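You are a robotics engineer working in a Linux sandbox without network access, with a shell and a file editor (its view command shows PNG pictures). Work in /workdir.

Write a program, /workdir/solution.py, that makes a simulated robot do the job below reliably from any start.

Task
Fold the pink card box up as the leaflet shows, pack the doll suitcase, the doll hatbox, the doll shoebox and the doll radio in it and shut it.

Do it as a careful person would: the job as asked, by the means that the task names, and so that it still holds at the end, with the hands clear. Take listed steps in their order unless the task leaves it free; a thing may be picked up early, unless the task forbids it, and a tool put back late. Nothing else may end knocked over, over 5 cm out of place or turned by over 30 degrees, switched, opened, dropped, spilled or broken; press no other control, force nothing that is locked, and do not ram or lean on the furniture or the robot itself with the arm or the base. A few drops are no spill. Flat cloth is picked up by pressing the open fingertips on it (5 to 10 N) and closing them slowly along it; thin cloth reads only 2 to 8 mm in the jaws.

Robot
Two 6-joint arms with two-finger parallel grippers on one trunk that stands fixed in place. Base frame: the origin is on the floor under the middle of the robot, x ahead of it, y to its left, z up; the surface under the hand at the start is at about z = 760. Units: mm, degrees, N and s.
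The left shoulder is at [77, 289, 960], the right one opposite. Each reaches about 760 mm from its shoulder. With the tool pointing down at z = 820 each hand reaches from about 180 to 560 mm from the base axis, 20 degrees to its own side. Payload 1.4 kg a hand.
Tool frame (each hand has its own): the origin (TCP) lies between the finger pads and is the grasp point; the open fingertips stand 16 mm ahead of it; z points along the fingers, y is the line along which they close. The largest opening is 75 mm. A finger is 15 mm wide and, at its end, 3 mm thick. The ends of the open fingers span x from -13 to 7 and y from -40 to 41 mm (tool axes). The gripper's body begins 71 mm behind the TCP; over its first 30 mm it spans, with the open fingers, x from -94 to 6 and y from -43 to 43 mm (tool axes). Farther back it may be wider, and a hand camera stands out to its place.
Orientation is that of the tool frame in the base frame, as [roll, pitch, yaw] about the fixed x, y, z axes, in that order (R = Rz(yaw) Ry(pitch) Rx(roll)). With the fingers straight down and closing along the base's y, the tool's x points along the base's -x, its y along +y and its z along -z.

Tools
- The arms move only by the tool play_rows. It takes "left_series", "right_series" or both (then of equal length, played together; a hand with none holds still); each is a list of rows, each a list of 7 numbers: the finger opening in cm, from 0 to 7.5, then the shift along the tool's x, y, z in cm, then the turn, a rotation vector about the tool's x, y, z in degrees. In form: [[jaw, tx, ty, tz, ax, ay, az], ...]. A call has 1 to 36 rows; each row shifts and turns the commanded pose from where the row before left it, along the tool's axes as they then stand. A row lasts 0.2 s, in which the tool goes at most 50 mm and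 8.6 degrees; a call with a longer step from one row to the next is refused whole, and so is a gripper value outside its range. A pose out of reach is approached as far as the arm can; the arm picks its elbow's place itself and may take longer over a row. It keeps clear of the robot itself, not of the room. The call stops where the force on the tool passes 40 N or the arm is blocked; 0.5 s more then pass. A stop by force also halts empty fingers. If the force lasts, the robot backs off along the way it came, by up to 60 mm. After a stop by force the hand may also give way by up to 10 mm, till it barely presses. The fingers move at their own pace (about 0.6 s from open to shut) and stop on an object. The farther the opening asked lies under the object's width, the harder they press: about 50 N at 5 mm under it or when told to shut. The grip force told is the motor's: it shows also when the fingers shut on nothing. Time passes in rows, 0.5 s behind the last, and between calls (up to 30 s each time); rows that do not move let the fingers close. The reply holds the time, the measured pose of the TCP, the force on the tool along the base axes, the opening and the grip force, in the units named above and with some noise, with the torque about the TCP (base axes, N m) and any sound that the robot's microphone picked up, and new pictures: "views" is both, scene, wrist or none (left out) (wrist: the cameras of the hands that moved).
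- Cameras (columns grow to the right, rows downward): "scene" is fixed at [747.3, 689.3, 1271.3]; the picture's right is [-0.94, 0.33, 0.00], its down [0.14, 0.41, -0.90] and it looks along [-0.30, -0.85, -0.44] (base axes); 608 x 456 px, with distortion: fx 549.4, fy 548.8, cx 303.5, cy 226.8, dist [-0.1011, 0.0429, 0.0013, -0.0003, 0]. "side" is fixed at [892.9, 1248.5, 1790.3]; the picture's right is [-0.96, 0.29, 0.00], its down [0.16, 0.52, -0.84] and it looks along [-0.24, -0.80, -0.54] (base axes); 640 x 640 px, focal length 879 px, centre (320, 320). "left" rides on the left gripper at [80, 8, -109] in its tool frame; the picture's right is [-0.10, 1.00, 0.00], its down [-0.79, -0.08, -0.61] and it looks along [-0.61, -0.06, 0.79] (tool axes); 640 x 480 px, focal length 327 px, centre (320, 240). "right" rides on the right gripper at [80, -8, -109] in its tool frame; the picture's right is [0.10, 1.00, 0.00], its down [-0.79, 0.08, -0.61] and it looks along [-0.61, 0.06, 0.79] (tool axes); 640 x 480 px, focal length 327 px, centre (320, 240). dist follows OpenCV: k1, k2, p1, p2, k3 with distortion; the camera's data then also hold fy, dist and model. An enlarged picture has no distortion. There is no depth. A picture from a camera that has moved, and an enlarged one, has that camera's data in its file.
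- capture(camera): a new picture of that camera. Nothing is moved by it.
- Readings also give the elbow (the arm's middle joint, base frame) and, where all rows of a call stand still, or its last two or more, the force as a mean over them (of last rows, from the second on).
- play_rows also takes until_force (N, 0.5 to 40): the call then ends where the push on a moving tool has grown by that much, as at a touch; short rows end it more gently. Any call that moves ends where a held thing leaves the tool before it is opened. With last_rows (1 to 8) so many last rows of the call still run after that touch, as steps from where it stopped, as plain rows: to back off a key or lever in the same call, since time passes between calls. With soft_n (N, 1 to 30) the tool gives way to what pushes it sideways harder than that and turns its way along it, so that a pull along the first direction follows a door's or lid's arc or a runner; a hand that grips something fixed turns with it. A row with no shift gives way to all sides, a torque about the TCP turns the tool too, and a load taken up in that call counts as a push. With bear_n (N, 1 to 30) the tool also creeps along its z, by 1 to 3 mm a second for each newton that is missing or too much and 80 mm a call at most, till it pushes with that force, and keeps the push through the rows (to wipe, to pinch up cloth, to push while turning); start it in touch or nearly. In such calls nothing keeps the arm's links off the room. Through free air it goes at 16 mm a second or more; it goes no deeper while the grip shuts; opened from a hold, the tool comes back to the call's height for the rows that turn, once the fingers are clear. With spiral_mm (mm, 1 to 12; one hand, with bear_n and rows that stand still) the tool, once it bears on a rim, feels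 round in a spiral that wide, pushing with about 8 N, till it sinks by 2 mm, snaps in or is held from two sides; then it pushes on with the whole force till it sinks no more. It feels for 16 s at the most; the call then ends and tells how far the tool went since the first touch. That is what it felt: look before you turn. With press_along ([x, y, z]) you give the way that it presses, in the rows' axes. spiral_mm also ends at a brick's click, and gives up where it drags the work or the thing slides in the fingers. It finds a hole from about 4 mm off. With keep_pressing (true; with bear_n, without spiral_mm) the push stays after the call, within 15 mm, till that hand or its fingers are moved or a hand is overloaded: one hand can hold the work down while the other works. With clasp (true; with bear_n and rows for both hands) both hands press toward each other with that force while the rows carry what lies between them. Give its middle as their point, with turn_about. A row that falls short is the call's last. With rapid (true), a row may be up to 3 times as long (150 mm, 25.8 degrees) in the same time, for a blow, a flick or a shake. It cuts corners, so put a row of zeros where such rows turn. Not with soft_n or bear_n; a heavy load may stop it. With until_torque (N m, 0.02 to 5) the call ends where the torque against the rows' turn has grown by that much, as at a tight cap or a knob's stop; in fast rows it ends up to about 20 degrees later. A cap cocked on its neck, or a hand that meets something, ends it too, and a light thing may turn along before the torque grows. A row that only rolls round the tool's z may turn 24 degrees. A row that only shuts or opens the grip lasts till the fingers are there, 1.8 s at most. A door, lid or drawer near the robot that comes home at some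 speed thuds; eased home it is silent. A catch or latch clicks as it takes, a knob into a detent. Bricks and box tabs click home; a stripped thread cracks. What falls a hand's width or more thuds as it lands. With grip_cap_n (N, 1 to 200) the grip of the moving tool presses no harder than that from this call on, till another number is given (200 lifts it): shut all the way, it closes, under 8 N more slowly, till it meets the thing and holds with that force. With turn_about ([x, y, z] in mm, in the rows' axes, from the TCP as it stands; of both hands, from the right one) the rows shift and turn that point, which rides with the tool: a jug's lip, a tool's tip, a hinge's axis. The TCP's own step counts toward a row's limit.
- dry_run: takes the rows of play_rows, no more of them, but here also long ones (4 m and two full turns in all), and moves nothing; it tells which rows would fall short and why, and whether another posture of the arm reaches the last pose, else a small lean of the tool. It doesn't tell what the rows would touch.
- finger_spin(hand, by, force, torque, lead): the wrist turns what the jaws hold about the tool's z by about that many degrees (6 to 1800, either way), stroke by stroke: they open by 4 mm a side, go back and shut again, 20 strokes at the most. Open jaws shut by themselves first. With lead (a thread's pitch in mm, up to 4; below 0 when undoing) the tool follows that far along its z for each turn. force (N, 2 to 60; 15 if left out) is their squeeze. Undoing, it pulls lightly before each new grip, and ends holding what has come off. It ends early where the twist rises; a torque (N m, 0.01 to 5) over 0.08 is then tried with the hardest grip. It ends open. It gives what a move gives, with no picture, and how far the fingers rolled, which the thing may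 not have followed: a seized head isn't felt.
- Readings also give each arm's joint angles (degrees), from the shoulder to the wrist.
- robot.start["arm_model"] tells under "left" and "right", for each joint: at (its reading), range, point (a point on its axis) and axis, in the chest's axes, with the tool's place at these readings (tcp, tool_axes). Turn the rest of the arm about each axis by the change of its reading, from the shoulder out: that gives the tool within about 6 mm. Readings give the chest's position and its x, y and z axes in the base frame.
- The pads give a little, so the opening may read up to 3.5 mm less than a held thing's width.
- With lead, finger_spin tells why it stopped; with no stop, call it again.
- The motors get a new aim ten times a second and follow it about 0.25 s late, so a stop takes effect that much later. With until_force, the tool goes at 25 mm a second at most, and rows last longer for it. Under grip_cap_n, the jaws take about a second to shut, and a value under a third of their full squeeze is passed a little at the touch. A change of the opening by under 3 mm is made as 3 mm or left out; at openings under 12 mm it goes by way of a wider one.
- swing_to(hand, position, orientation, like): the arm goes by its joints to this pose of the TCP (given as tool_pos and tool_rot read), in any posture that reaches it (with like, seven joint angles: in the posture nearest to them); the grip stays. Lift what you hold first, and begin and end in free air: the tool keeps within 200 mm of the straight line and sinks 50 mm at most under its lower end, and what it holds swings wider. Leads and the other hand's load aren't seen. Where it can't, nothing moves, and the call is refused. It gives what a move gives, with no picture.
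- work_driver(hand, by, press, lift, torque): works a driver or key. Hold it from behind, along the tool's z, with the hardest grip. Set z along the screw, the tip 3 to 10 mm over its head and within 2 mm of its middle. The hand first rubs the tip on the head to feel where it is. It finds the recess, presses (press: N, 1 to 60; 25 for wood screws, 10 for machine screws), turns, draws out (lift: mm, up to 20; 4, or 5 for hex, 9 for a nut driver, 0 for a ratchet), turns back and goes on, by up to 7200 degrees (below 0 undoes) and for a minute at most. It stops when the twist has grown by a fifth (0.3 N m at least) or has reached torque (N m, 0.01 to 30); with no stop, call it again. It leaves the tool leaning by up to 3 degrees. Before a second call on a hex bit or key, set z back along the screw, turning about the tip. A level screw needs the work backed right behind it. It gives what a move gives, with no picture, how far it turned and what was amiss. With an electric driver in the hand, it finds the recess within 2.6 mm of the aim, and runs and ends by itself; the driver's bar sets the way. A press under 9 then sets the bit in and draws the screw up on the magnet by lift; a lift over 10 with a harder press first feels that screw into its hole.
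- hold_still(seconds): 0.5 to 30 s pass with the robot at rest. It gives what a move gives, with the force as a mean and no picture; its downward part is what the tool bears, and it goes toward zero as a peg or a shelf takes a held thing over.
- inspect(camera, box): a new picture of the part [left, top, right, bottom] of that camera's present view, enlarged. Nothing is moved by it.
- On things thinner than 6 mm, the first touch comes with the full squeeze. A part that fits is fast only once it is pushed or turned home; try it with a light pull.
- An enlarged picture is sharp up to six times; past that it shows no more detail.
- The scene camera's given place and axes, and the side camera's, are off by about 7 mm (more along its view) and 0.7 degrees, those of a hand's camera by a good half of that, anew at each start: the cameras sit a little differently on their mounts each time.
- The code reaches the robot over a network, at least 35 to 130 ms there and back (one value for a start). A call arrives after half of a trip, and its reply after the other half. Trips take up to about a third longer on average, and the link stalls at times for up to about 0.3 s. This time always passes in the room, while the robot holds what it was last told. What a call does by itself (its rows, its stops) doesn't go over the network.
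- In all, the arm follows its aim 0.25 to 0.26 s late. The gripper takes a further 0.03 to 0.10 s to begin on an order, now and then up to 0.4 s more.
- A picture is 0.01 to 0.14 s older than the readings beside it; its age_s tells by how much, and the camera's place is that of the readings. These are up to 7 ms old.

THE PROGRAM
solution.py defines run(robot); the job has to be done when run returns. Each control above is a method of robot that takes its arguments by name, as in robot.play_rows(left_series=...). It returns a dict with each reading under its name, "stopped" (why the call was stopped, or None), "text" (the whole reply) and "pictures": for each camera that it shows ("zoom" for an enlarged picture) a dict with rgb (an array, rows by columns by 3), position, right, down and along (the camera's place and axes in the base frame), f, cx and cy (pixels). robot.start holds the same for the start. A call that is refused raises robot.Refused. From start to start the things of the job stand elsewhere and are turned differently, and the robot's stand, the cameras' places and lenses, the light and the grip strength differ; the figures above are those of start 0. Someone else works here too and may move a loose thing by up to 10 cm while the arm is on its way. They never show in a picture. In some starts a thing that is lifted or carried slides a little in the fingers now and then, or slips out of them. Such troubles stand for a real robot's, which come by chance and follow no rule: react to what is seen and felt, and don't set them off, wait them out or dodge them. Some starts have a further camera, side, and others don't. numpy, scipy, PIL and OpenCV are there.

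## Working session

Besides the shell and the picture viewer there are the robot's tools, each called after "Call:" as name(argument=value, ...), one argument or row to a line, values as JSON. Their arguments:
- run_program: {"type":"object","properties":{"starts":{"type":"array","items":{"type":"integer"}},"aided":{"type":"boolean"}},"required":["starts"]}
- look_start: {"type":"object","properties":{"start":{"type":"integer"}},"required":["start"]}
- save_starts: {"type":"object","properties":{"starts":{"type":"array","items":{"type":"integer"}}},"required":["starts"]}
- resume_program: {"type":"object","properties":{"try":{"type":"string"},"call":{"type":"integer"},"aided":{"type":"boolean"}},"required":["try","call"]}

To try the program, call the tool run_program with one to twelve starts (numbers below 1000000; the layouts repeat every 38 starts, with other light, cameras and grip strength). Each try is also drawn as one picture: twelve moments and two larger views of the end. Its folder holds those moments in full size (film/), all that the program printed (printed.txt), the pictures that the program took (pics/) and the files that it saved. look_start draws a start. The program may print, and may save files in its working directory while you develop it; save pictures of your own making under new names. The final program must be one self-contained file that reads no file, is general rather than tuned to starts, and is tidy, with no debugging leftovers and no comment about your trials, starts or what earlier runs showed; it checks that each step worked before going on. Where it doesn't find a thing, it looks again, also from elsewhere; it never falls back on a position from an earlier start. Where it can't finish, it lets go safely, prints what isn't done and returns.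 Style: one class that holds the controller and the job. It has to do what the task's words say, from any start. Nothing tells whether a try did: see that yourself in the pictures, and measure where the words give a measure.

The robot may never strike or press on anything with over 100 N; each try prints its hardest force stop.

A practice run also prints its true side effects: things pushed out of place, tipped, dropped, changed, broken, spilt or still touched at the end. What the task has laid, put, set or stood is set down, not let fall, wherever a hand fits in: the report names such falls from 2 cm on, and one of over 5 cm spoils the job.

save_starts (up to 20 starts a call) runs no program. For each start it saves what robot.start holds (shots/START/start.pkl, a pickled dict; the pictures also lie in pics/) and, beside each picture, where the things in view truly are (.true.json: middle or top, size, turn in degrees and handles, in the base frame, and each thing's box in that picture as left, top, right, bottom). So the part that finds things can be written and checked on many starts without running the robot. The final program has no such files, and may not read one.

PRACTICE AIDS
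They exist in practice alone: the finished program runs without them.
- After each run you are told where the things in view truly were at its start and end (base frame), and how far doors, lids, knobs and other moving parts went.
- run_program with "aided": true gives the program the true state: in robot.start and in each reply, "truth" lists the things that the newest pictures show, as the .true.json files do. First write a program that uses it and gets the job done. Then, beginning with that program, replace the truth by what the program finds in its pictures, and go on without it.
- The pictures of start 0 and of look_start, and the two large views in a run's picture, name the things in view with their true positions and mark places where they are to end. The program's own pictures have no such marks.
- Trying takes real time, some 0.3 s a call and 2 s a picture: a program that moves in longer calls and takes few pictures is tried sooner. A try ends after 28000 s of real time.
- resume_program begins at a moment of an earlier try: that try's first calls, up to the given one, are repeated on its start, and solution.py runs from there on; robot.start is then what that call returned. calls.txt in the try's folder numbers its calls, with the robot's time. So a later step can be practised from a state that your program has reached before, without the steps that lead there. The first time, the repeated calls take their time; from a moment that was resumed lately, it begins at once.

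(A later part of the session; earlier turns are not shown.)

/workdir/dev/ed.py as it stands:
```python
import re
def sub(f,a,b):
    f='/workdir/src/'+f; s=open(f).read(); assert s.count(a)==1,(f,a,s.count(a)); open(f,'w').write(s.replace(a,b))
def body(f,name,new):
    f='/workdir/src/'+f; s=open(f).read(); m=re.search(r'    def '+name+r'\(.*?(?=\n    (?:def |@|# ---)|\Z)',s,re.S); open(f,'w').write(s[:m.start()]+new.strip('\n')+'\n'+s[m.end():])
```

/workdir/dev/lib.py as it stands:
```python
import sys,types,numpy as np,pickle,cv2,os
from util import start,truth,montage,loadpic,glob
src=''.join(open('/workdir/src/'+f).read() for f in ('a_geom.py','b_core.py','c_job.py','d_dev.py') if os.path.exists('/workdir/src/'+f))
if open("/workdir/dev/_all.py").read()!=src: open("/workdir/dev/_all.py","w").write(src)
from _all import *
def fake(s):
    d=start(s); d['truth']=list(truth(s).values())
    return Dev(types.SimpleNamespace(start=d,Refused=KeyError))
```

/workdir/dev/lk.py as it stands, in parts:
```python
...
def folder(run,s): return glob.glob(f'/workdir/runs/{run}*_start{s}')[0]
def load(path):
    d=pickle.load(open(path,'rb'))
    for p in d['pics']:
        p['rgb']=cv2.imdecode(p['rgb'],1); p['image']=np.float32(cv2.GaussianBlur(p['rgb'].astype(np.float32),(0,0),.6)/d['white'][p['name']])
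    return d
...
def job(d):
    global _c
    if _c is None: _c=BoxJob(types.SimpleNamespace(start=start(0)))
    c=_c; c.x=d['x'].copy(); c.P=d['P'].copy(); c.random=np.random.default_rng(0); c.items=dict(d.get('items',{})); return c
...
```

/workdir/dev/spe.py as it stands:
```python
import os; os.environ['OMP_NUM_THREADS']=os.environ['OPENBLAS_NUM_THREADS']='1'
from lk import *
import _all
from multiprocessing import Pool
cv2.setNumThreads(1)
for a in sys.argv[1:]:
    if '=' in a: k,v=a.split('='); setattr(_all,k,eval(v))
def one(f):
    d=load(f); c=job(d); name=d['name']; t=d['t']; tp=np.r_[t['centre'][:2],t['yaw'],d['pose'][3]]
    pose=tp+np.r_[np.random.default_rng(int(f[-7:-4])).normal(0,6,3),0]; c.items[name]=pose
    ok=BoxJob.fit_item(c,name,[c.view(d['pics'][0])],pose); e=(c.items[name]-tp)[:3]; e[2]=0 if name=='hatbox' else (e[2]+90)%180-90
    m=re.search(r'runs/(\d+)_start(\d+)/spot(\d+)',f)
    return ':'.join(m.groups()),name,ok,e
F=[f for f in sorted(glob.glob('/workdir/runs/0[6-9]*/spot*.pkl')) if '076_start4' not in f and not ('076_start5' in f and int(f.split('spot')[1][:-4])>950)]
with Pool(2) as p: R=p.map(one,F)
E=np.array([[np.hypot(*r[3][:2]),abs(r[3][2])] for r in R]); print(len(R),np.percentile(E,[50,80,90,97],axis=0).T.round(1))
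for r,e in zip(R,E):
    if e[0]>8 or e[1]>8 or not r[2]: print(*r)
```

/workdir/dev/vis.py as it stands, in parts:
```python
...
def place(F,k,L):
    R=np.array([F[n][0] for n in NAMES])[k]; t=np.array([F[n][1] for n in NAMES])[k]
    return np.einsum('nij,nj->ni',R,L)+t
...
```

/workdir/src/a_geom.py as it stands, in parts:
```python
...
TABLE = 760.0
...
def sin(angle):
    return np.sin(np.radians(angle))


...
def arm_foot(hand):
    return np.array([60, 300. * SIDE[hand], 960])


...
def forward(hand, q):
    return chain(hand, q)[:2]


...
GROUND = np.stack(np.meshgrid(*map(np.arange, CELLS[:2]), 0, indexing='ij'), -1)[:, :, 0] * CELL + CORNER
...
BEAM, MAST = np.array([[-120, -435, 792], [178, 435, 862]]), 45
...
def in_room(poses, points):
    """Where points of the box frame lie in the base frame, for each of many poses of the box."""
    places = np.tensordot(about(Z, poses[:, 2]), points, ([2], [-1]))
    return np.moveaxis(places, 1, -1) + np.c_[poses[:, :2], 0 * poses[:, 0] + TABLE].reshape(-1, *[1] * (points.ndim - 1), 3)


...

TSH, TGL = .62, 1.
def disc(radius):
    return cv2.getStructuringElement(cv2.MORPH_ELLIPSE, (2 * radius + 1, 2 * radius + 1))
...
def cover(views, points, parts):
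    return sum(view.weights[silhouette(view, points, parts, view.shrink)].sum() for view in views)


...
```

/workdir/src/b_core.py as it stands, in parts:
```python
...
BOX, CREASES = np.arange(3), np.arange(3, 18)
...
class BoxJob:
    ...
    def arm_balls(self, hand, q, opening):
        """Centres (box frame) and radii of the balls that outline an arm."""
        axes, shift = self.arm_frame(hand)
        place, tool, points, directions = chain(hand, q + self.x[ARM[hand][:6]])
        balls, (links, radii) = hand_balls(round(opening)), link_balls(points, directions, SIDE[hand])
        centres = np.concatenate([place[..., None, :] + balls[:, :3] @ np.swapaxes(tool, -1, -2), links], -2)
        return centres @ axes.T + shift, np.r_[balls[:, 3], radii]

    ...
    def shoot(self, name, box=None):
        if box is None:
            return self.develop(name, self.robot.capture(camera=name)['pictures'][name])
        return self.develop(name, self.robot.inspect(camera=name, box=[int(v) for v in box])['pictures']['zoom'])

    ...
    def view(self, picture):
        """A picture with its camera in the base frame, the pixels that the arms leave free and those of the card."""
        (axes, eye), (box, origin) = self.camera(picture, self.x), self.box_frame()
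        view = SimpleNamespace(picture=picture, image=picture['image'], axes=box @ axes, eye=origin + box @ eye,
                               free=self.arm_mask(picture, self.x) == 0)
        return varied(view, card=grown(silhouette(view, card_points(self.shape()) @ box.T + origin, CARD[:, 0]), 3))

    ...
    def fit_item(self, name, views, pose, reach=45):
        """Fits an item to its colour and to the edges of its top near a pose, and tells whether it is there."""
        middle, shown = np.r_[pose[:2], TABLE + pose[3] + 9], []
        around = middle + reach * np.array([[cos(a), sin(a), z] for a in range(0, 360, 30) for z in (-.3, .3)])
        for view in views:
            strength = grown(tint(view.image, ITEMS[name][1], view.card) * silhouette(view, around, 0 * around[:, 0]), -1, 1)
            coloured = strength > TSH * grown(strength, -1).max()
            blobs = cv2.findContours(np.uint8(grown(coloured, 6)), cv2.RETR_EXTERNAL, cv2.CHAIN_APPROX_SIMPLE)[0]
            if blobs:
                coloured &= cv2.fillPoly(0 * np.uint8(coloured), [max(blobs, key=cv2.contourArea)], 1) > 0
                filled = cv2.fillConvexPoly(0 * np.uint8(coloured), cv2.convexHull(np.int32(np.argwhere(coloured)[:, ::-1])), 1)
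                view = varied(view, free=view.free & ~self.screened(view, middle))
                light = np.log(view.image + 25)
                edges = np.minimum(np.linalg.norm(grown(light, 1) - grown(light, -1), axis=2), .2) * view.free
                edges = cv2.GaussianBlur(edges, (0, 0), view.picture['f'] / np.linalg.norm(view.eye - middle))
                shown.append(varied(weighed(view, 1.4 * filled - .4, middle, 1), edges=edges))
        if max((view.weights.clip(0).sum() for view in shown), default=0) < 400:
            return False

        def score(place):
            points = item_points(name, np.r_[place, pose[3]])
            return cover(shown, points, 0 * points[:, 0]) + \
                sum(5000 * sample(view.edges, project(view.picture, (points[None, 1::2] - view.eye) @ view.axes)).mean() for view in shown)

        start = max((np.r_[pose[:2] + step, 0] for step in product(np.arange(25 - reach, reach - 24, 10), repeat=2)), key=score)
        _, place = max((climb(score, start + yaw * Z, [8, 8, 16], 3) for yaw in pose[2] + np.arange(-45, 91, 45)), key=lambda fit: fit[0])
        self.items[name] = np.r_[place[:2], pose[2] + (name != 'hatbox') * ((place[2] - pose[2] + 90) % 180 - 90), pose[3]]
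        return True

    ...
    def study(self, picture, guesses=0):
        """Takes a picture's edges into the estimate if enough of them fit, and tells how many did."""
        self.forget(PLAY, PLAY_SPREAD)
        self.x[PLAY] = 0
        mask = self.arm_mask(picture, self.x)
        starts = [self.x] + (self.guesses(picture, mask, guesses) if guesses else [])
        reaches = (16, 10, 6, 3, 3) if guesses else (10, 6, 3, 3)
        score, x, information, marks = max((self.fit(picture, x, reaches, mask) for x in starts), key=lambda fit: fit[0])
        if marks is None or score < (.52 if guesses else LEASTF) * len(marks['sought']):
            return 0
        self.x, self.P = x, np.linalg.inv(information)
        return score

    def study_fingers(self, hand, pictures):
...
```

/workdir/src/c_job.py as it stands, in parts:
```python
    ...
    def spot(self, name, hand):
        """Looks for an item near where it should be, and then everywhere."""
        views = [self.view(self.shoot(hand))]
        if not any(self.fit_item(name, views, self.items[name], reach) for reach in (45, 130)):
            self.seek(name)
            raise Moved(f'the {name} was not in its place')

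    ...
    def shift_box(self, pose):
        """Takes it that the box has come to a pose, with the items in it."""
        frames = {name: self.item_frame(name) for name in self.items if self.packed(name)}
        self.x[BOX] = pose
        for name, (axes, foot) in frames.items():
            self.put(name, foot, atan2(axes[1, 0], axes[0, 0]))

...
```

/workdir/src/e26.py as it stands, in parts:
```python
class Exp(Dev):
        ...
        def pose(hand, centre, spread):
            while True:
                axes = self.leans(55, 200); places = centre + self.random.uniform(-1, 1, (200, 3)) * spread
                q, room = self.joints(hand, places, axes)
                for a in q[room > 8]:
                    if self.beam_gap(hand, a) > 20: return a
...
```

```bash
cd /workdir/dev; sed -n 4,128p ../src/c_job.py | grep -v '^$'; sed -n 70,85p ../src/a_geom.py; sed -n 141,180p ../src/a_geom.py| grep -v '^$'; grep -n "beam_gap\|MAST" ../src/[abc]_*.py | cut -c1-160; tail -5 ../runs/076_start2/calls.txt | cut -c1-200
```

```text
    def options(self, hand, move, count):
        """The best of a move's variants that this hand can do: their numbers, joint readings and merits."""
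        move.axes = np.broadcast_to(move.axes, move.places.shape + (3,))
        q, room = self.joints(hand, move.places, move.axes)
        room = room.min(1)
        merit, reached = move.merit + .3 * np.minimum(room, 18), np.nonzero(room > 5)[0]
        for failed in self.failed[hand]:
            merit -= 7 * np.exp(-((q[:, 1] - failed) ** 2).sum(1) / 40 ** 2)
        for k, load in getattr(move, 'loads', {}).items():
            extra = self.push(hand, q[reached, k], load)
            give = shift_by(hand, q[reached, k], extra) / GIVE
            merit[reached] -= 12 * np.maximum(give - .8, 0)
            room[reached] *= (give < 1.3) & (joint_room(q[reached, k] + extra) > 2)
        order, slacks = np.argsort(self.random.normal(size=len(room)) * (1 + count / 50) - merit), np.full(len(room), 8.)
        order, found = order[room[order] > 5], np.zeros(0, int)
        for first in range(0, min(len(order), 1500), 4 * count):
            keep = order[first:first + 4 * count]
            for k, (jaw, shape) in enumerate(zip(move.jaws, move.shapes)):
                if len(keep):
                    gaps = self.gaps(hand, q[keep, k], jaw, shape, skip=('arm', *move.skip))
                    slack = np.min([gap for name, gap in gaps.items() if name not in move.touch], 0)
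                    slacks[keep] = np.minimum(slacks[keep], slack)
                    keep = keep[(slack > 1.5) & (np.min(list(gaps.values()), 0) > -3)]
            for k, load in getattr(move, 'loads', {}).items():
                keep = keep[self.beam_gap(hand, q[keep, k] + self.push(hand, q[keep, k], load)) > 4]
            found = np.r_[found, keep]
            if len(found) >= count:
                break
        merit += .5 * (slacks - 8)
        found = found[np.argsort(-merit[found])][:count]
        return found, q[found], merit[found]
    def pins(self, region):
        """A move in which the shut fingers come down between two corners, on flat card or on the front wall's top."""
        axes = self.leans(50, 9000 if region == RIM else 2500)
        spots = np.c_[self.random.uniform(*region, (len(axes), 2)), np.full(len(axes), 51. if region == RIM else 3.)]
        tips = foremost(axes, -Z) + np.outer(-2 * np.sign(axes[:, 2, 1]), Y)
        under = [name for name in NAMES if panel_gap(self.shape(), name, spots).min() < 8 and (region == RIM or abs(self.angle(name)) < 20)]
        merit = -.1 * acos(-axes[:, 2, 2]) - .02 * np.linalg.norm(spots[:, :2] - np.mean(region, 0), axis=1)
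        return SimpleNamespace(places=(spots - apply(axes, tips))[:, None] + [30 * Z, 0 * Z], axes=axes[:, None].repeat(2, 1),
                               merit=merit, jaws=[0, 0], touch=('table', *under), skip=(), spot=spots, tip=tips)
    def holds(self, move):
        """Ways to hold the box down in a move's region, while it goes through its shapes."""
        held = move.shapes[:getattr(move, 'release', None)]
        shapes = [self.shape(), *held[::-max(1, len(held) // 5)]]
        keys, ways = np.minimum(range(len(shapes)), 1), [self.pins(move.region)]
        if self.hold and np.array_equal(np.clip(self.hold.spot[:2], *move.region), self.hold.spot[:2]):
            ways.insert(0, varied(self.hold, merit=np.array([6.]), places=self.hold.places[None], axes=self.hold.axes[None], kept=True))
        return [varied(way, places=way.places[:, keys], axes=way.axes[:, keys], shapes=shapes, jaws=0 * keys, loads={1: move.press})
                for way in ways]
    def card_clear(self, poses, move):
        """For each pose of the box, whether the card that a move raises stays clear of the things around."""
        points, now = np.array([card_points(shape) for shape in move.shapes[::-2]]), card_points(self.shape())
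        points = points[points[..., 2] > now[:, 2] + 12][::3]
        return (self.field[cells(in_room(poses, points))] > 0).all(1)
    def choose(self, moves, busy=None):
        """The best hand and variant among some moves, its joint readings, and the other hand's hold if one is needed.
        A busy hand stays where it is."""
        @lru_cache(None)
        def helps(hand, k):
            ways = [way for way in self.holds(moves[k]) if getattr(way, 'hand', hand) == hand]
            return [(way, *self.options(hand, way, 200 // len(ways))) for way in ways]
        @lru_cache(None)
        def sequels(hand, k):
            return self.options(hand, moves[k].sequel, 60)[1]
        choices, best = [], (-np.inf,)
        for k, move in enumerate(moves):
            for hand in sorted(set(getattr(move, 'hands', SIDE)) - {busy}) * int(self.card_clear(self.x[None, BOX], move)[0]):
                choices += [(merit, hand, k, number, q) for number, q, merit in zip(*self.options(hand, move, 24))]
        for merit, hand, k, number, q in sorted(choices, key=lambda choice: -choice[0]):
            move, other = moves[k], OTHER[hand]
            if not hasattr(move, 'region'):
                if not busy or self.apart(hand, q, max(move.jaws), self.reading(busy), 0).min() > 5:
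                    return hand, variant(move, number), q, None
                continue
            if hasattr(move, 'sequel') and (self.apart(hand, q[-2], 0, sequels(other, k), 0).min(1) > 12).sum() < 4:
                continue
            for way, held, held_q, held_merit in helps(other, k):
                both = merit + held_merit + 4
                if hasattr(move, 'out'):
                    both -= .1 * abs(np.cross(np.reshape(way.spot, (-1, 3))[held] - move.places[number, 1], move.out)[:, 2])
                both = self.side_by_side(hand, move, q, held_q, both, best[0] + 1)
                if both.max(initial=-np.inf) > best[0]:
                    hold = self.hold if hasattr(way, 'kept') else varied(variant(way, held[both.argmax()]), hand=other)
                    best = both.max(), hand, variant(move, number), q, hold
        if len(best) == 1:
            raise OutOfReach('no pose of the arms reaches the place')
        return best[1:]
    def side_by_side(self, hand, move, q, held_q, merit, least):
        """The merits of holds during a move, lowered where the arms come close; holds under the least are ruled out.
        The robot also keeps apart the poses that the arms are sent to in order to push."""
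        held_q = np.concatenate([held_q[:, :2], held_q[:, 1:2] + self.push(OTHER[hand], held_q[:, 1:2], move.press)], 1)
        last = getattr(move, 'release', len(q)) - 1
        poses = [(k, q[k], 0) for k in (0, *range(last, 0, -2))] + \
                [(k, q[k] + self.push(hand, q[k], load), 5) for k, load in getattr(move, 'loads', {}).items()]
        lowered = merit.copy()
        for k, pose, ease in poses:
            rest = lowered > least
            if rest.any():
                apart = (self.apart(hand, pose, move.jaws[k], held_q[rest][:, [1, 2] if k else [0, 0]], 0) + [ease, 5]).min(1)
                lowered[rest] = np.where(apart > 5, np.minimum(lowered[rest], merit[rest] - 4 + .2 * apart), -np.inf)
        return np.where(lowered > least, lowered, -np.inf)
    def arrange(self, moves, busy=None):
        """Chooses a hand and a variant among some moves, holds the box with the other hand if the move asks for
        that, and brings the hand to the move's first pose."""
        hand, move, q, hold = self.choose(moves, busy)
        self.failed[hand].append(q[1])
        ends = {hand: (q[0], move.jaws[0])}
        if hold is None or hold is not self.hold:
            self.unpin()
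            if hold:
                ends[hold.hand] = self.joints(hold.hand, hold.places[0], hold.axes[0])[0], 0
                self.failed[hold.hand].append(ends[hold.hand][0])
            elif not busy and self.apart(hand, q, 75, self.reading(OTHER[hand]), 75).min() < 25:
                ends[OTHER[hand]] = PARK, self.jaw[OTHER[hand]]
        self.bring(ends)
        if not busy:
            self.confirm(*[move.name] if hasattr(move, 'name') else [])


# ---------------------------------------------------------------- the arms

SIDE = {'left': 1, 'right': -1}
OTHER = {'left': 'right', 'right': 'left'}
LIMITS = np.array([[-148, 173], [-88, 118], [2, 175], [-88, 88], [2, 178], [-118, 118.]])
FLANGE = np.array([[0, 0, 1], [0, 1, 0], [-1, 0, 0.]])
DOWN = np.diag([-1., 1, -1])
UPPER, FORE, WRIST, HAND = 264.0, 252.24, 74.0, np.array([44, 0, 166.3])
FORE_BEND, TIP = 13.76, np.array([.75, 0, 15.5])
STIFFNESS = np.array([80, 80, 80, 10, 10, 10.])  # N m for a radian
GIVE = 195  # how far the tool may be sent beyond what it touches before the arm counts as blocked
MOUNT = {hand: (np.array([[-.0976 * s, .9952, 0], [-.787, -.0772 * s, -.6122], [-.6093, -.0597 * s, .7907]]).T,
                np.array([80, 7.8 * s, -109.4])) for hand, s in SIDE.items()}

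def joint_room(q):
    return np.minimum(q - LIMITS[:, 0], LIMITS[:, 1] - q).min(-1)
def finger_points(side, opening):
    """Corners of slices through one finger, in the tool frame."""
    slices = ((15.5, -5, 2.2), (8, -13, 3.6), (0, -22, 5), (-13, -39, 7), (-26, -58, 12), (-45, -95, 20), (-65, -95, 23))
    return np.array([[[x, side * (opening / 2 + y), z] for x, y in ((6.5, 0), (6.5, thick), (back, thick), (back, 0))]
                     for z, back, thick in slices])
def finger_tip(side, opening):
    return TIP + np.multiply.outer(side * opening / 2, Y)
@lru_cache(64)
def hand_balls(opening):
    """Balls [x, y, z, radius] that outline the hand, in the tool frame."""
    balls = []
    for side in (1, -1):
        slices = finger_points(side, opening)
        for upper, lower in zip(slices[:-1], slices[1:]):
            for u in (0, .5):
                a, b, c, d = upper + u * (lower - upper)
                count = int((a[0] - d[0]) / 9) + 2
                balls += [[*p, 0] for p in np.r_[np.linspace(a, d, count), np.linspace(b, c, count)]]
    balls += [[x, y, -80, 15] for x in np.linspace(-82, -8, 5) for y in np.linspace(-30, 30, 4)]
    balls += [[-44, 0, z, 33] for z in (-110, -135, -166)]
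    balls += [[x, 0, -124, 14] for x in (0, 20, 40, 60)] + [[90, 0, -117, 27]]
    return np.array(balls)
def link_balls(points, directions, side):
    """Balls that outline the wrist with its motor, the forearm and the upper arm."""
    shares = [(3, 0, 42), (3, .5, 38), (3, 1, 38)] + [(k, u, 44) for k in (1, 2) for u in (.4, .6, .8)] + \
             [(2, 0, 52), (2, .2, 50)]
    centres = [points[..., k, :] * (1 - u) + points[..., k + 1, :] * u for k, u, _ in shares]
    centres += [points[..., 4, :] + side * out * directions[..., 4, :] for out in (45, 82)]
    return np.stack(centres, -2), np.array([radius for _, _, radius in shares] + [38, 38.])
../src/a_geom.py:371:BEAM, MAST = np.array([[-120, -435, 792], [178, 435, 862]]), 45
../src/a_geom.py:390:    squares = np.minimum(squares, np.float32(np.linalg.norm(GROUND[..., :2], axis=-1, keepdims=True) - MAST).clip(0) ** 2)
../src/b_core.py:467:    def beam_gap(self, hand, q):
../src/c_job.py:28:                keep = keep[self.beam_gap(hand, q[keep, k] + self.push(hand, q[keep, k], load)) > 4]
430 536.7 s dry_run
431 536.8 s dry_run
432 537.8 s play_rows
433 537.9 s dry_run
434 540.4 s play_rows
```

```bash
cd /workdir/dev; sed -n 383,394p ../src/a_geom.py; sed -n 86,106p ../src/a_geom.py; cat > t72.py <<'E'
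from lk import *
at=pickle.load(open(sorted(glob.glob(folder('076',2)+'/at*.pkl'))[-1],'rb')); c=job(at)
for q in ([-4,-4,152,30,86,1],[-7,-4,152,34,95,46],[-17,2,150,33,71,-20],[-17,-2,152,36,89,62],[-26,3,151,32,66,-16],[-19,6,147,39,86,51],[3,-14,159,26,90,-4]):
    q=np.array(q,float); cs,r=c.arm_balls('right',q,0); W=in_room(c.x[None,BOX],cs)[0]
    g=np.linalg.norm(W-np.clip(W,*BEAM),axis=-1)-r; f=np.linalg.norm((W-arm_foot('right'))[:,:2],axis=1)-r; f[W[:,2]>1000]=999; f[-11:]=999
    print(forward('right',q)[0],'beam',g.min().round(),W[g.argmin()],r[g.argmin()],'foot',f.min().round(),W[f.argmin()],r[f.argmin()])
E
python t72.py; grep -h "robot's body\|would fall short" ../runs/0[6-7]*/log.txt | sed 's/.*(row [0-9]*: //' | cut -c1-40 | sort | uniq -c; grep -l "robot's body" ../runs/*/log.txt ../runs/*/printed.txt | head -20
```

```text
def distance_field(heights):
    """Each cell's distance from the robot's beam and mast and from things of these heights on the table."""
    z = CELL * np.arange(CELLS[2], dtype=np.float32)
    beside = np.linalg.norm(GROUND[..., :2] - np.clip(GROUND[..., :2], *BEAM[:, :2]), axis=-1).astype(np.float32)
    squares = beside[..., None] ** 2 + np.float32(z - np.clip(z, *BEAM[:, 2] - TABLE)) ** 2
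    squares = np.minimum(squares, np.float32(np.linalg.norm(GROUND[..., :2], axis=-1, keepdims=True) - MAST).clip(0) ** 2)
    for lower, upper in zip(LEVELS[:-1], LEVELS[1:]):
        squares = np.minimum(squares, inside(heights <= lower)[..., None] ** 2 + np.maximum(z - upper, 0) ** 2)
    return np.sqrt(squares)


def arm_foot(hand):
    return np.array([60, 300. * SIDE[hand], 960])


def chain(hand, q):
    """The tool's place and axes, and a point on and the direction of each joint's axis."""
    q, s = np.asarray(q, float), SIDE[hand]
    plane = about(Z, -s * q[..., 0])
    out, across = plane[..., 0], plane[..., 1]
    slope = q[..., 1] + q[..., 2] - 90
    pitch = slope + q[..., 3]
    points = [arm_foot(hand) + 0 * out]
    for length, dip in ((20, 0 * slope), (UPPER, q[..., 1] - 90), (FORE, slope - FORE_BEND), (WRIST, pitch)):
        points.append(points[-1] + length * (cos(dip)[..., None] * out - sin(dip)[..., None] * Z))
    wrist = plane @ about(Y, pitch)
    axes = wrist @ about(Z, s * (q[..., 4] - 90)) @ about(X, -s * q[..., 5]) @ FLANGE
    directions = [-s * plane[..., 2], across, across, across, s * wrist[..., 2], -s * axes[..., 2]]
    return points[-1] + axes @ HAND, axes, np.stack(points + points[-1:], -2), np.stack(directions, -2)


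[ 207.2 -297.9  806.1] beam 25.0 [ 203.4 -314.4  859. ] 0.0 foot 37.0 [ 122.3 -287.2  922. ] 27.0
[ 204.3 -300.6  806.2] beam 15.0 [ 192.5 -295.5  861.6] 0.0 foot 112.0 [ 164.4 -208.9  916.2] 27.0
[ 201.2 -301.4  804. ] beam 20.0 [ 197.6 -286.6  792.4] 0.0 foot 40.0 [ 119.  -332.3  916.1] 27.0
[ 205.8 -300.9  805.5] beam 13.0 [ 193.4 -307.7  885.9] 15.0 foot 119.0 [ 193.4 -307.7  885.9] 15.0
[ 200.7 -305.7  804.6] beam 10.0 [ 203.2 -354.8  863.9] 15.0 foot 30.0 [ 111.6 -323.4  913.9] 27.0
[ 203.3 -301.   804.9] beam 17.0 [ 200.  -318.6  885. ] 15.0 foot 126.0 [ 200.  -318.6  885. ] 15.0
[ 200.  -295.7  805.7] beam 12.0 [ 189.5 -268.9  856. ] 0.0 foot 15.0 [ 102.3 -297.8  909.1] 27.0
      6 the arm would meet the other arm; short 
     24 the arm would meet the robot's body; sho
../runs/060_start9/log.txt
../runs/064_start25/log.txt
../runs/064_start34/log.txt
../runs/076_start2/log.txt
../runs/022_start25/printed.txt
../runs/023_start25/printed.txt
../runs/052_start25/printed.txt
../runs/058_start22/printed.txt
../runs/058_start6/printed.txt
../runs/060_start9/printed.txt
../runs/065_start0/printed.txt
../runs/076_start2/printed.txt
```

```bash
cd /workdir/dev; python - <<'E'
from ed import *
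sub('a_geom.py','''    squares = np.minimum(squares, np.float32(np.linalg.norm(GROUND[..., :2], axis=-1, keepdims=True) - MAST).clip(0) ** 2)
''','''    for x, y, radius, top in POSTS:
        beside = np.float32(np.linalg.norm(GROUND[..., :2] - [x, y], axis=-1, keepdims=True) - radius)
        squares = np.minimum(squares, beside.clip(0) ** 2 + (z + TABLE - top).clip(0) ** 2)
''')
sub('a_geom.py',"from the robot's beam and mast and from","from the robot's beam and posts and from")
sub('a_geom.py',"BEAM, MAST = np.array([[-120, -435, 792], [178, 435, 862]]), 45","""BEAM = np.array([[-120, -435, 792], [178, 435, 862]])
POSTS = ((0, 0, 45, 2000), (60, 300, 58, 950), (60, -300, 58, 950))  # x, y, radius and top of the mast and the arms' feet""")
sub('a_geom.py',"TSH, TGL = .62, 1.\n","")
sub('b_core.py',"strength > TSH *","strength > .55 *")
sub('b_core.py','''            return cover(shown, points, 0 * points[:, 0]) + \\
''','''            return cover(shown, points, 0 * points[:, 0]) - 3 * np.linalg.norm(place[:2] - pose[:2]) - 150 * abs(sin(place[2] - pose[2])) + \\
''')
sub('b_core.py','''        self.x, self.P = x, np.linalg.inv(information)
        return score
''','''        self.shift_box(x[BOX])
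        self.x, self.P = x, np.linalg.inv(information)
        return score
''')
sub('c_job.py','''        views = [self.view(self.shoot(hand))]
''','''        picture = self.shoot(hand)
        self.study(picture)
        views = [self.view(picture)]
''')
E
sed -i 's/m>TSH\*/m>.55*/' sp.py; python spe.py; sed -n '/def shift_box/,/def steps(/p' ../src/c_job.py; sed -n '/def wall_grips/,/def shift_box/p' ../src/c_job.py | grep -v '^$'
```

```text
108 [[4.3 6.1 8.  9.7]
 [0.6 1.8 2.4 3.1]]
070:34:725 shoebox True [6.1 6.4 1.4]
072:25:946 shoebox False [-1.9 -1.9 -2.8]
072:25:960 suitcase False [-4.5  3.3 -6. ]
072:3:1014 suitcase True [-8.8 -2.9 -2.4]
072:3:1017 suitcase True [-8.4 -4.  -1.2]
072:3:1040 suitcase True [-14.9  -3.4  -2.5]
072:3:1110 shoebox True [-7.5 -3.2 -0.6]
076:1:1145 suitcase True [ 1.5 -9.8  2.4]
076:1:770 suitcase True [-2.  -8.3  0.3]
076:1:839 radio True [-4.  -4.8  9.6]
076:25:802 shoebox True [10.3 -0.8  1.8]
076:5:799 shoebox True [-6.3  5.9 -0.6]
076:5:802 shoebox True [-6.7  7.2  0.8]
    def shift_box(self, pose):
        """Takes it that the box has come to a pose, with the items in it."""
        frames = {name: self.item_frame(name) for name in self.items if self.packed(name)}
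        self.x[BOX] = pose
        for name, (axes, foot) in frames.items():
            self.put(name, foot, atan2(axes[1, 0], axes[0, 0]))

    def slide(self, poses):
        """Slides the box through poses on the table, as far as one grip goes at a time."""
        while len(poses):
            (axes, origin), frames = self.box_frame(), self.shape()
            steps = [(np.eye(3), 0 * Z)] + [(axes.T @ new, (place - origin) @ axes) for new, place in map(self.box_frame, poses)]

            def grips(count):
                shapes = [(step, tilted(frames, self.tilt())) for step in steps[:count + 1]] + [(steps[count], frames)]
                return self.wall_grips([(swing @ turns, shifts @ swing.T + shift) for (swing, shift), (turns, shifts) in shapes])

            reached = [np.cumprod(self.joints(hand, move.places[:500], move.axes[:500])[1] > 9, 1).sum(1) - 3
                       for move in grips(len(poses)) for hand in SIDE]
            for count in range(np.clip(np.sort(np.ravel(reached))[-15], 1, len(poses)), 0, -1):
                try:
                    hand, move = self.arrange(grips(count))
                    break
                except OutOfReach:
                    continue
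            else:
                raise Trouble('no hand can slide the box on')
            self.take(hand, move)
            self.follow(hand, move.places[2:], move.axes[2:], step=8)
            self.shift_box(poses[count - 1])
            poses = poses[count:]
            self.let_go(hand)
            self.doubt(BOX, [8, 8, 3])
            self.look()

    # ------------------------------------------------------------ the job

    def steps(self):
    def wall_grips(self, shapes):
        """Moves in which a hand takes the box by a wall that stands, and goes with it through these shapes."""
        return [self.grip(name, shapes, 65) for name in ('sideL', 'sideR', 'front') if self.angle(name) > 70]
    def within_reach(self, poses, moves, count=90):
        """For each hand and pose of the box, roughly how many variants of these moves it can do."""
        found = {hand: np.zeros(len(poses)) for hand in SIDE}
        for move in moves:
            keep, axes = self.random.permutation(len(move.merit))[:8 * count], np.broadcast_to(move.axes, move.places.shape + (3,))
            keys = np.unique(np.linspace(1, len(move.jaws) - 1, 4).round().astype(int))
            for k in keys:
                balls = hand_balls(round(move.jaws[k]))
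                centres = move.places[keep, k, None] + balls[:, :3] @ np.swapaxes(axes[keep, k], 1, 2)
                gaps = self.card_gaps(centres, balls[:, 3] + LOOSE[:len(balls)], move.shapes[k], move.skip)
                keep = keep[np.min([gap + 4.5 * (name in move.touch) for name, gap in gaps.items()], 0) > 1.5]
            places, axes = move.places[keep[:count]], axes[keep[:count]]
            for hand in getattr(move, 'hands', SIDE):
                pose, number = np.indices((len(poses), len(places))).reshape(2, -1)
                for k in keys:
                    turns = about(Z, poses[:, 2])[pose]
                    place, tool = apply(turns, places[number, k]) + np.c_[poses[pose, :2], 0 * pose + TABLE], turns @ axes[number, k]
                    good = inverse(hand, place, tool)[1] > 9
                    for *centre, radius in BULK:
                        good[good] = self.field[cells(place[good] + tool[good] @ centre)] > radius
                    pose, number = pose[good], number[good]
                found[hand] += np.bincount(pose, np.exp(.25 * move.merit[keep[number]]), len(poses))
        return found
    def chances(self, poses, moves):
        """For each pose of the box, a rough chance that the arms can do one of these moves."""
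        def chance(*moves, count=90):
            return {hand: found / (found + 1.5) for hand, found in self.within_reach(poses, moves, count).items()}
        def with_help(move):
            helps = [chance(*self.holds(move), count=50)] + [chance(move.sequel) for _ in range(hasattr(move, 'sequel'))]
            both = [able * np.prod([other[OTHER[hand]] for other in helps], 0) for hand, able in chance(move).items()]
            return np.max(both, 0) * self.card_clear(poses, move)
        if not moves or hasattr(moves[0], 'anywhere'):
            return np.ones(len(poses))
        return np.max([with_help(move) for move in moves] if hasattr(moves[0], 'region') else list(chance(*moves).values()), 0)
    def tilt(self):
        """With its front wall up, the box is slid on its front edge, so that the lid clears low things."""
        return 7 * (self.angle('front') > 70)
    def ways(self):
        """A lattice of poses of the box, what it costs to slide it to each, and each one's room."""
        points, lifted = card_points(self.shape()), card_points(tilted(self.shape(), self.tilt()))
        middle = (points.max(0) + points.min(0)) / 2 * [1, 1, 0]
        steps = np.stack(np.meshgrid(np.arange(-16, 17) * 18., np.arange(-16, 17) * 18., np.arange(36) * 10., indexing='ij'), -1)
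        poses = (self.x[BOX] + steps).reshape(-1, 3)
        poses[:, :2] += (about(Z, self.x[2]) @ middle - about(Z, poses[:, 2]) @ middle)[:, :2]
        origin = np.ravel_multi_index((16, 16, 0), steps.shape[:3])
        room, near = np.full(len(poses), -1.), np.arange(len(poses))
        hits = (self.room_gaps(in_room(self.x[None, BOX], lifted)) == 0).sum()
        for every in (23, 5, 1):
            near = near[(self.field[cells(in_room(poses[near], lifted[::every]))] == 0).sum(1) <= hits]
        gaps = self.room_gaps(in_room(poses[near], lifted))
        near, gaps = near[(gaps == 0).sum(1) <= hits], gaps[(gaps == 0).sum(1) <= hits]
        feet = in_room(poses[near], np.c_[PANELS['base'][3] * .8, np.zeros(4)])
        room[near] = np.minimum(gaps.min(1) - (gaps == 0).sum(1), self.table[cells(feet[..., :2])].min(1))
        grips = sum(self.within_reach(poses[near], self.wall_grips([]), 40).values())
        toll = np.full(len(poses), np.inf)
        toll[near] = (np.maximum(22 - room[near], 0) / 5) ** 3 + 12 / (grips + .01)
        toll, cost = toll.reshape(steps.shape[:3]), np.full(steps.shape[:3], np.inf)
        cost.flat[origin], strides = 0, np.linalg.norm(np.indices((3, 3, 3)) - 1, axis=0)
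        for _ in range(45):
            cost = np.minimum(cost, ndimage.grey_erosion(cost, structure=-strides, mode='wrap') + toll)
        return poses, cost
    def make_room(self, groups):
        """Slides the box to a pose in which a step of the first group can be done, and as many later steps as may be."""
        self.unpin()
        poses, cost = self.ways()
        near = np.nonzero((cost.ravel() < 900) & (cost.ravel() > 0))[0]
        points = in_room(poses[near], card_points(self.shape()))
        room = np.minimum(self.room_gaps(points).min(1), self.table[cells(points[..., :2])].min(1) + 15)
        merit, chance, job = np.minimum(room, 30) / 15 - cost.flat[near] / 60, np.minimum(room / 8, 1), self.supposing()
        for group in groups:
            keep = np.argsort(-merit - 6 * chance)[:1200]
            near, merit, chance = near[keep], merit[keep], chance[keep]
            if chance.max(initial=0) < .05:
                break
            for rank, row in enumerate(-np.sort([-job.chances(poses[near], step.moves(job)) for step in group], 0)):
                chance = chance * row
                merit = merit + chance + (np.log(chance + 1e-9) if group is groups[0] and rank == 0 else 0)
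            job = job.supposing(**{name: angle for step in group for name, angle in step.after.items()})
        best = 0, None
        for _ in range(min(10, len(near))):
            node = near[merit.argmax()]
            best = max(best, (self.supposing(poses[node]).steps_in_reach(groups), node), key=lambda pair: pair[0])
            if best[0] >= min(sum(map(len, groups)), (chance > .3).sum() * 99 + len(groups[0])):
                break
            merit -= 3 * np.exp(-(((poses[near] - poses[node]) / [40, 40, 15]) ** 2).sum(1))
        if not best[0]:
            raise Trouble('the box has no place where the arms reach it')
        self.slide(poses[self.way_back(cost, best[1])])
    def steps_in_reach(self, groups):
        """How many steps can be done in a row where the box stands."""
        job, count = self, 0
        for group in groups:
            able = [job.can(step) for step in group]
            count += sum(able)
            if not all(able):
                break
            job = job.supposing(**{name: angle for step in group for name, angle in step.after.items()})
        return count
    def can(self, step):
        try:
            return bool(self.choose(step.moves(self)))
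        except OutOfReach:
            return False
    @staticmethod
    def way_back(cost, node):
        """The lattice's poses on the cheapest way to one of them."""
        way, moves = [node], np.indices((3, 3, 3)).reshape(3, -1) - 1
        while cost.flat[way[0]] > 0:
            around = np.ravel_multi_index(np.array(np.unravel_index(way[0], cost.shape))[:, None] + moves, cost.shape, mode='wrap')
            way.insert(0, around[np.where(around == way[0], np.inf, cost.flat[around] + np.linalg.norm(moves, axis=0)).argmin()])
        return way[1:]
    def shift_box(self, pose):
```

```bash
cd /workdir/dev; python lg.py 076 4 740 1010 | grep -v "miss \[\|lead\|pin \|withdraw" | cut -c1-150 | uniq | head -60; python lg.py 076 33 270 320 | cut -c1-150; sed -n '/def touching/,/def steer/p' ../src/c_job.py | grep -v '^$'
```

```text
744 l fold_flat tip [1 292 0] err [1 0 0] F [-1 -1 4] w 60
746 l fold_flat tip [3 275 23] err [3 1 3] F [1 10 2] w 57 flap=43
766 l fold_flat tip [1 294 58] err [1 1 -2] F [-1 2 -1] w 30 flap=66
 look 54 n3 q37 off [0 0 0] lid:6/0 flap:61/66 wingR:109/96 wingL:12/96
 STEP wingL
 chose right q [24 17 137 16 89 66] lean 8 at [-109 179 19] hold (([31, 165, 18]), 24) 1s
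 look 55 n4 q19 off [4 -3 0] lid:5/0 wingR:108/96 wingL:99/85 wingL=85 box [462 -195 55]
TROUBLE the box doesn't look as it should
 look 56 n4 q30 ['wingL'] off [1 0 0] wingR:89/96 wingL:87/81
 vantage ['wingL']
 look 57 n5 q19 off [1 0 0] wingR:91/96 wingL:84/81
 look 58 n11 q23 off [0 0 0] wingR:101/96 wingL:80/81
 look 59 n19 q22 off [0 0 0] wingR:105/96 wingL:80/81
 look 60 n4 q44 off [1 1 0] wingL:80/81
 STEP wingL
 chose right q [14 25 138 28 69 42] lean 27 at [-110 209 20] hold (([34 , 210, 20]), 37) 1s
 look 61 n4 q31 off [1 1 0] wingL:91/81
863 r fold_flat tip [-129 212 3] err [-2 1 2] F [0 -2 6] w 60
865 r fold_flat tip [-79 208 26] err [5 -3 -1] F [0 0 0] w 30 wingL=118
867 r squash tip [-66 201 17] err [11 -8 -6] F [-3 3 2] w 30 wingL=147
869 r squash tip [-66 199 9] err [4 -2 -6] F [-1 2 4] w 30 wingL=165
871 r squash tip [-65 198 5] err [2 -1 -3] F [-2 2 10] w 30 wingL=172
873 r squash tip [-65 198 4] err [1 0 -1] F [-3 2 15] w 30
875 r fold_flat tip [-107 212 60] err [0 1 0] F [-2 0 -1] w 30 wingL=101
 look 62 n3 q31 off [1 0 0] wingL:113/101
 STEP back
TROUBLE the box has no place where the arms reach it
 look 63 n4 q27 off [1 0 0] wingL:113/101
 STEP back
TROUBLE the box has no place where the arms reach it
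 look 64 n4 q28 off [1 0 0]
 STEP back
 slide from [453 -196 56] to [366 -44 216] in 16
 chose right q [23 53 69 50 99 56] lean 9 at [96 8 35] hold None 0s
 look 65 n4 q40 off [1 0 0]
907 r take tip [97 5 23] err [1 -1 2] F [-1 1 0] w 36
912 r slide tip [-2 185 25] err [12 2 5] F [0 0 2] w 2 back=-1 box [371 -38 -144]
915 r let_go tip [95 12 65] err [0 0 1] F [0 0 -1] w 36
 look 66 n4 q36 off [-1 0 -1]
 STEP back
 slide from [364 -39 216] to [379 -66 566] in 2
 chose right q [46 58 60 58 92 -80] lean 1 at [-96 7 35] hold None 0s
 look 67 n4 q36 off [-1 0 -1]
927 r take tip [-96 7 22] err [0 1 2] F [2 0 0] w 36
930 r slide tip [-92 52 21] err [-2 -2 1] F [-4 -1 0] w 2 back=0 box [376 -65 -155]
933 r let_go tip [-95 8 64] err [1 1 -1] F [-3 0 -2] w 36
 look 68 n4 q36 off [0 0 0]
 STEP back
 slide from [369 -66 566] to [337 -21 576] in 3
 chose left q [41 42 88 48 87 64] lean 0 at [-1 -69 43] hold None 0s
 look 69 n4 q44 off [0 0 0]
947 l take tip [-2 -70 29] err [-1 -1 1] F [1 -1 1] w 36
950 l slide tip [22 -126 28] err [1 -3 0] F [1 -2 0] w 9 box [340 -18 -144]
953 l let_go tip [-1 -72 71] err [0 -3 -2] F [0 0 -1] w 36
 look 70 n4 q49 off [0 0 -1]
 STEP back
TROUBLE the box has no place where the arms reach it
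 look 71 n4 q51 off [0 0 -1]
 STEP back
 chose right q [27 26 120 37 95 -99] lean 7 at [89 175 26] hold (([-34, -16, 19]), 43) 1s
280 r lead tip [44 -22 10] err [1 -2 -2] F [0 0 0] w 0
 miss [-1 2 2]
282 r lead tip [43 -18 13] err [0 -1 -1] F [-2 0 0] w 0
 miss [0 0 -1]
284 r pin tip [49 -19 0] err [6 -2 -2] F [0 0 20] w 0
286 l fold_ear tip [-143 -93 29] err [0 -1 1] F [-1 1 1] w 0
288 l fold_ear tip [-95 -76 43] err [5 -44 8] F [1 -5 6] w 0 sideL=89 earL=88
290 l fold_ear tip [-91 -36 70] err [-2 -4 -1] F [-1 1 0] w 12 earL=53
 look 18 n3 q53 off [0 0 0] earL:54/53
 STEP earR
 chose right q [44 9 137 29 75 -65] lean 15 at [140 -98 43] hold (([-48, -36, 19]), 36) 1s
295 r unpin tip [45 -21 34] err [2 -2 -1] F [-1 0 -1] w 0
 look 19 n4 q54 off [0 0 0]
309 l lead tip [-45 -35 14] err [-1 -1 2] F [-1 -1 1] w 0
 miss [1 1 -2]
311 l pin tip [-44 -41 -2] err [0 -8 -3] F [1 -2 19] w 0
313 r fold_ear tip [141 -103 28] err [3 -2 -1] F [-1 0 0] w 0
 !! 315 ['stopped in row 30 (left hand): the force on the tool passed its limit at 40 N (the readings are from after the stop); the commande']
315 r fold_ear tip [97 -41 33] err [0 0 0] F [2 -1 0] w 8 sideR=90 earR=172 box [402 -84 -133]
TROUBLE the right arm was stopped: stopped in row 30 (left hand): the force on the tool passed its limit at 40 N (the readings are from after the stop
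317 r withdraw tip [97 -41 33] err [0 0 0] F [0 0 0] w 7 sideR=91 box [402 -87 -134]
320 r withdraw tip [99 -40 116] err [3 -2 -2] F [0 0 -1] w 25 sideR=84 earR=92 box [400 -95 -132]
    def touching(self, name, spots, shapes, axes, side=0):
        """Where a fingertip is when its finger just touches a panel's outer face, over these spots of the panel and
        in these shapes, and the points of the panel that it touches. Side names the finger, or is 0 for both."""
        balls, k = hand_balls(0), NUMBER[name]
        finger = balls[(balls[:, 3] == 0) & (balls[:, 2] > -46), :3] - TIP
        mine = np.outer(np.broadcast_to(side, len(axes)), finger[:, 1]) >= 0
        axes, tips, contacts = np.broadcast_to(axes, (len(axes), len(shapes), 3, 3)), [], []
        for i, ((x, y, gap), (turns, shifts)) in enumerate(zip(spots, shapes)):
            flat = finger @ np.swapaxes(axes[:, i], 1, 2) @ turns[k] + [x, y, 0]
            first = np.where((outside(name, flat) < 0) & mine, flat[..., 2], -99).argmax(1)
            contacts.append(flat[np.arange(len(flat)), first])
            tips.append(turns[k] @ [x, y, 0] + shifts[k] - np.outer(contacts[-1][:, 2] + gap, turns[k][:, 2]))
        return np.stack(tips, 1), np.stack(contacts, 1)
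    def ear_move(self, name):
        """A move that swings an ear in and pinches it on its side. Unless the other ear props the side, it is
        pushed near its foot, or the side would tip in and the ear's corner catch on the floor."""
        (sx, sy), wall, start = np.sign(PANELS[name][3][0]), PANELS[name][0], min(self.angle(name), 70)
        propped = max(self.angle(ear + name[-1]) for ear in ('ear', 'rear') if ear != name[:-1]) > 70
        angles = np.r_[start, start, [a for a in (-20, 5, 30, 55, 80, 105, 130, 155, 180) if a > start + 5]]
        heights = np.interp(angles, [80, 130], [28 if propped else 18, 33])
        spots = np.c_[sx * (96.5 + heights), sy * np.interp(angles, [55, 130], [114, 104]), np.r_[12, 12, 0 * angles[3:], -6]]
        shapes = [self.shape(**{name: a, wall: np.interp(a, [30, 105], [88, 92])}) for a in angles]
        axes, side, merit = self.upright(-sx * X, (0, 0), 45, 2000)
        twist = self.random.uniform(-1, 1, (len(axes), 3)) * [20, 25, 50] * self.random.random((len(axes), 1))
        axes = turn(twist[:, None] * np.interp(angles, [30, 105], [1, 0])[:, None]) @ axes[:, None]
        tips, contacts = self.touching(name, spots, shapes, axes, side)
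        high, far = (abs(contacts[..., :2]) - [96.5, 68.3]).T
        tipping = (high / np.maximum(far, 1))[(angles > 0) & (angles < 100)].mean(0)
        merit = .6 * merit - (4 if propped else 20) * tipping - .02 * np.linalg.norm(twist, axis=1)
        jaws = np.clip(98 - sx * tips[..., 0] + np.interp(angles, [30, 55, 80, 180], [-50, -20, 12, -4]), 0, 75)
        places = tips - apply(axes, finger_tip(side[:, None], jaws))
        places[:, 0] += (68 - heights[0]) * Z
        forces = 2 * np.c_[-sx * cos(angles), -sy * sin(angles), 0 * angles] * (angles < 170)[:, None]
        return SimpleNamespace(places=places, axes=axes, openings=jaws, jaws=np.median(jaws, 0), shapes=shapes, merit=merit,
                               touch=(wall,), skip=(name,), forces=forces, name=name, propped=propped,
                               region=np.add(((-70, -75), (70, 75)), (0, 25 * sy)).tolist(), press=-20 * Z)
    def fold_ear(self, moves, _):
        """Folds an ear so far that it springs back to square."""
        hand, move = self.arrange(moves)
        self.follow(hand, move.places[1], move.axes[1], move.openings[1], step=9)
        self.follow(hand, move.places[2:], move.axes[2:], move.openings[2:], move.forces[2:], step=6)
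        place = move.places[-1] * [0, 1, 1] + np.sign(move.places[-1, 0]) * (89 if move.propped else 96) * X
        self.follow(hand, [place, place + 36 * Z], jaws=12, step=6)
        self.look(**{move.name: 90})
    def steer(self, hand, move, keys):
```

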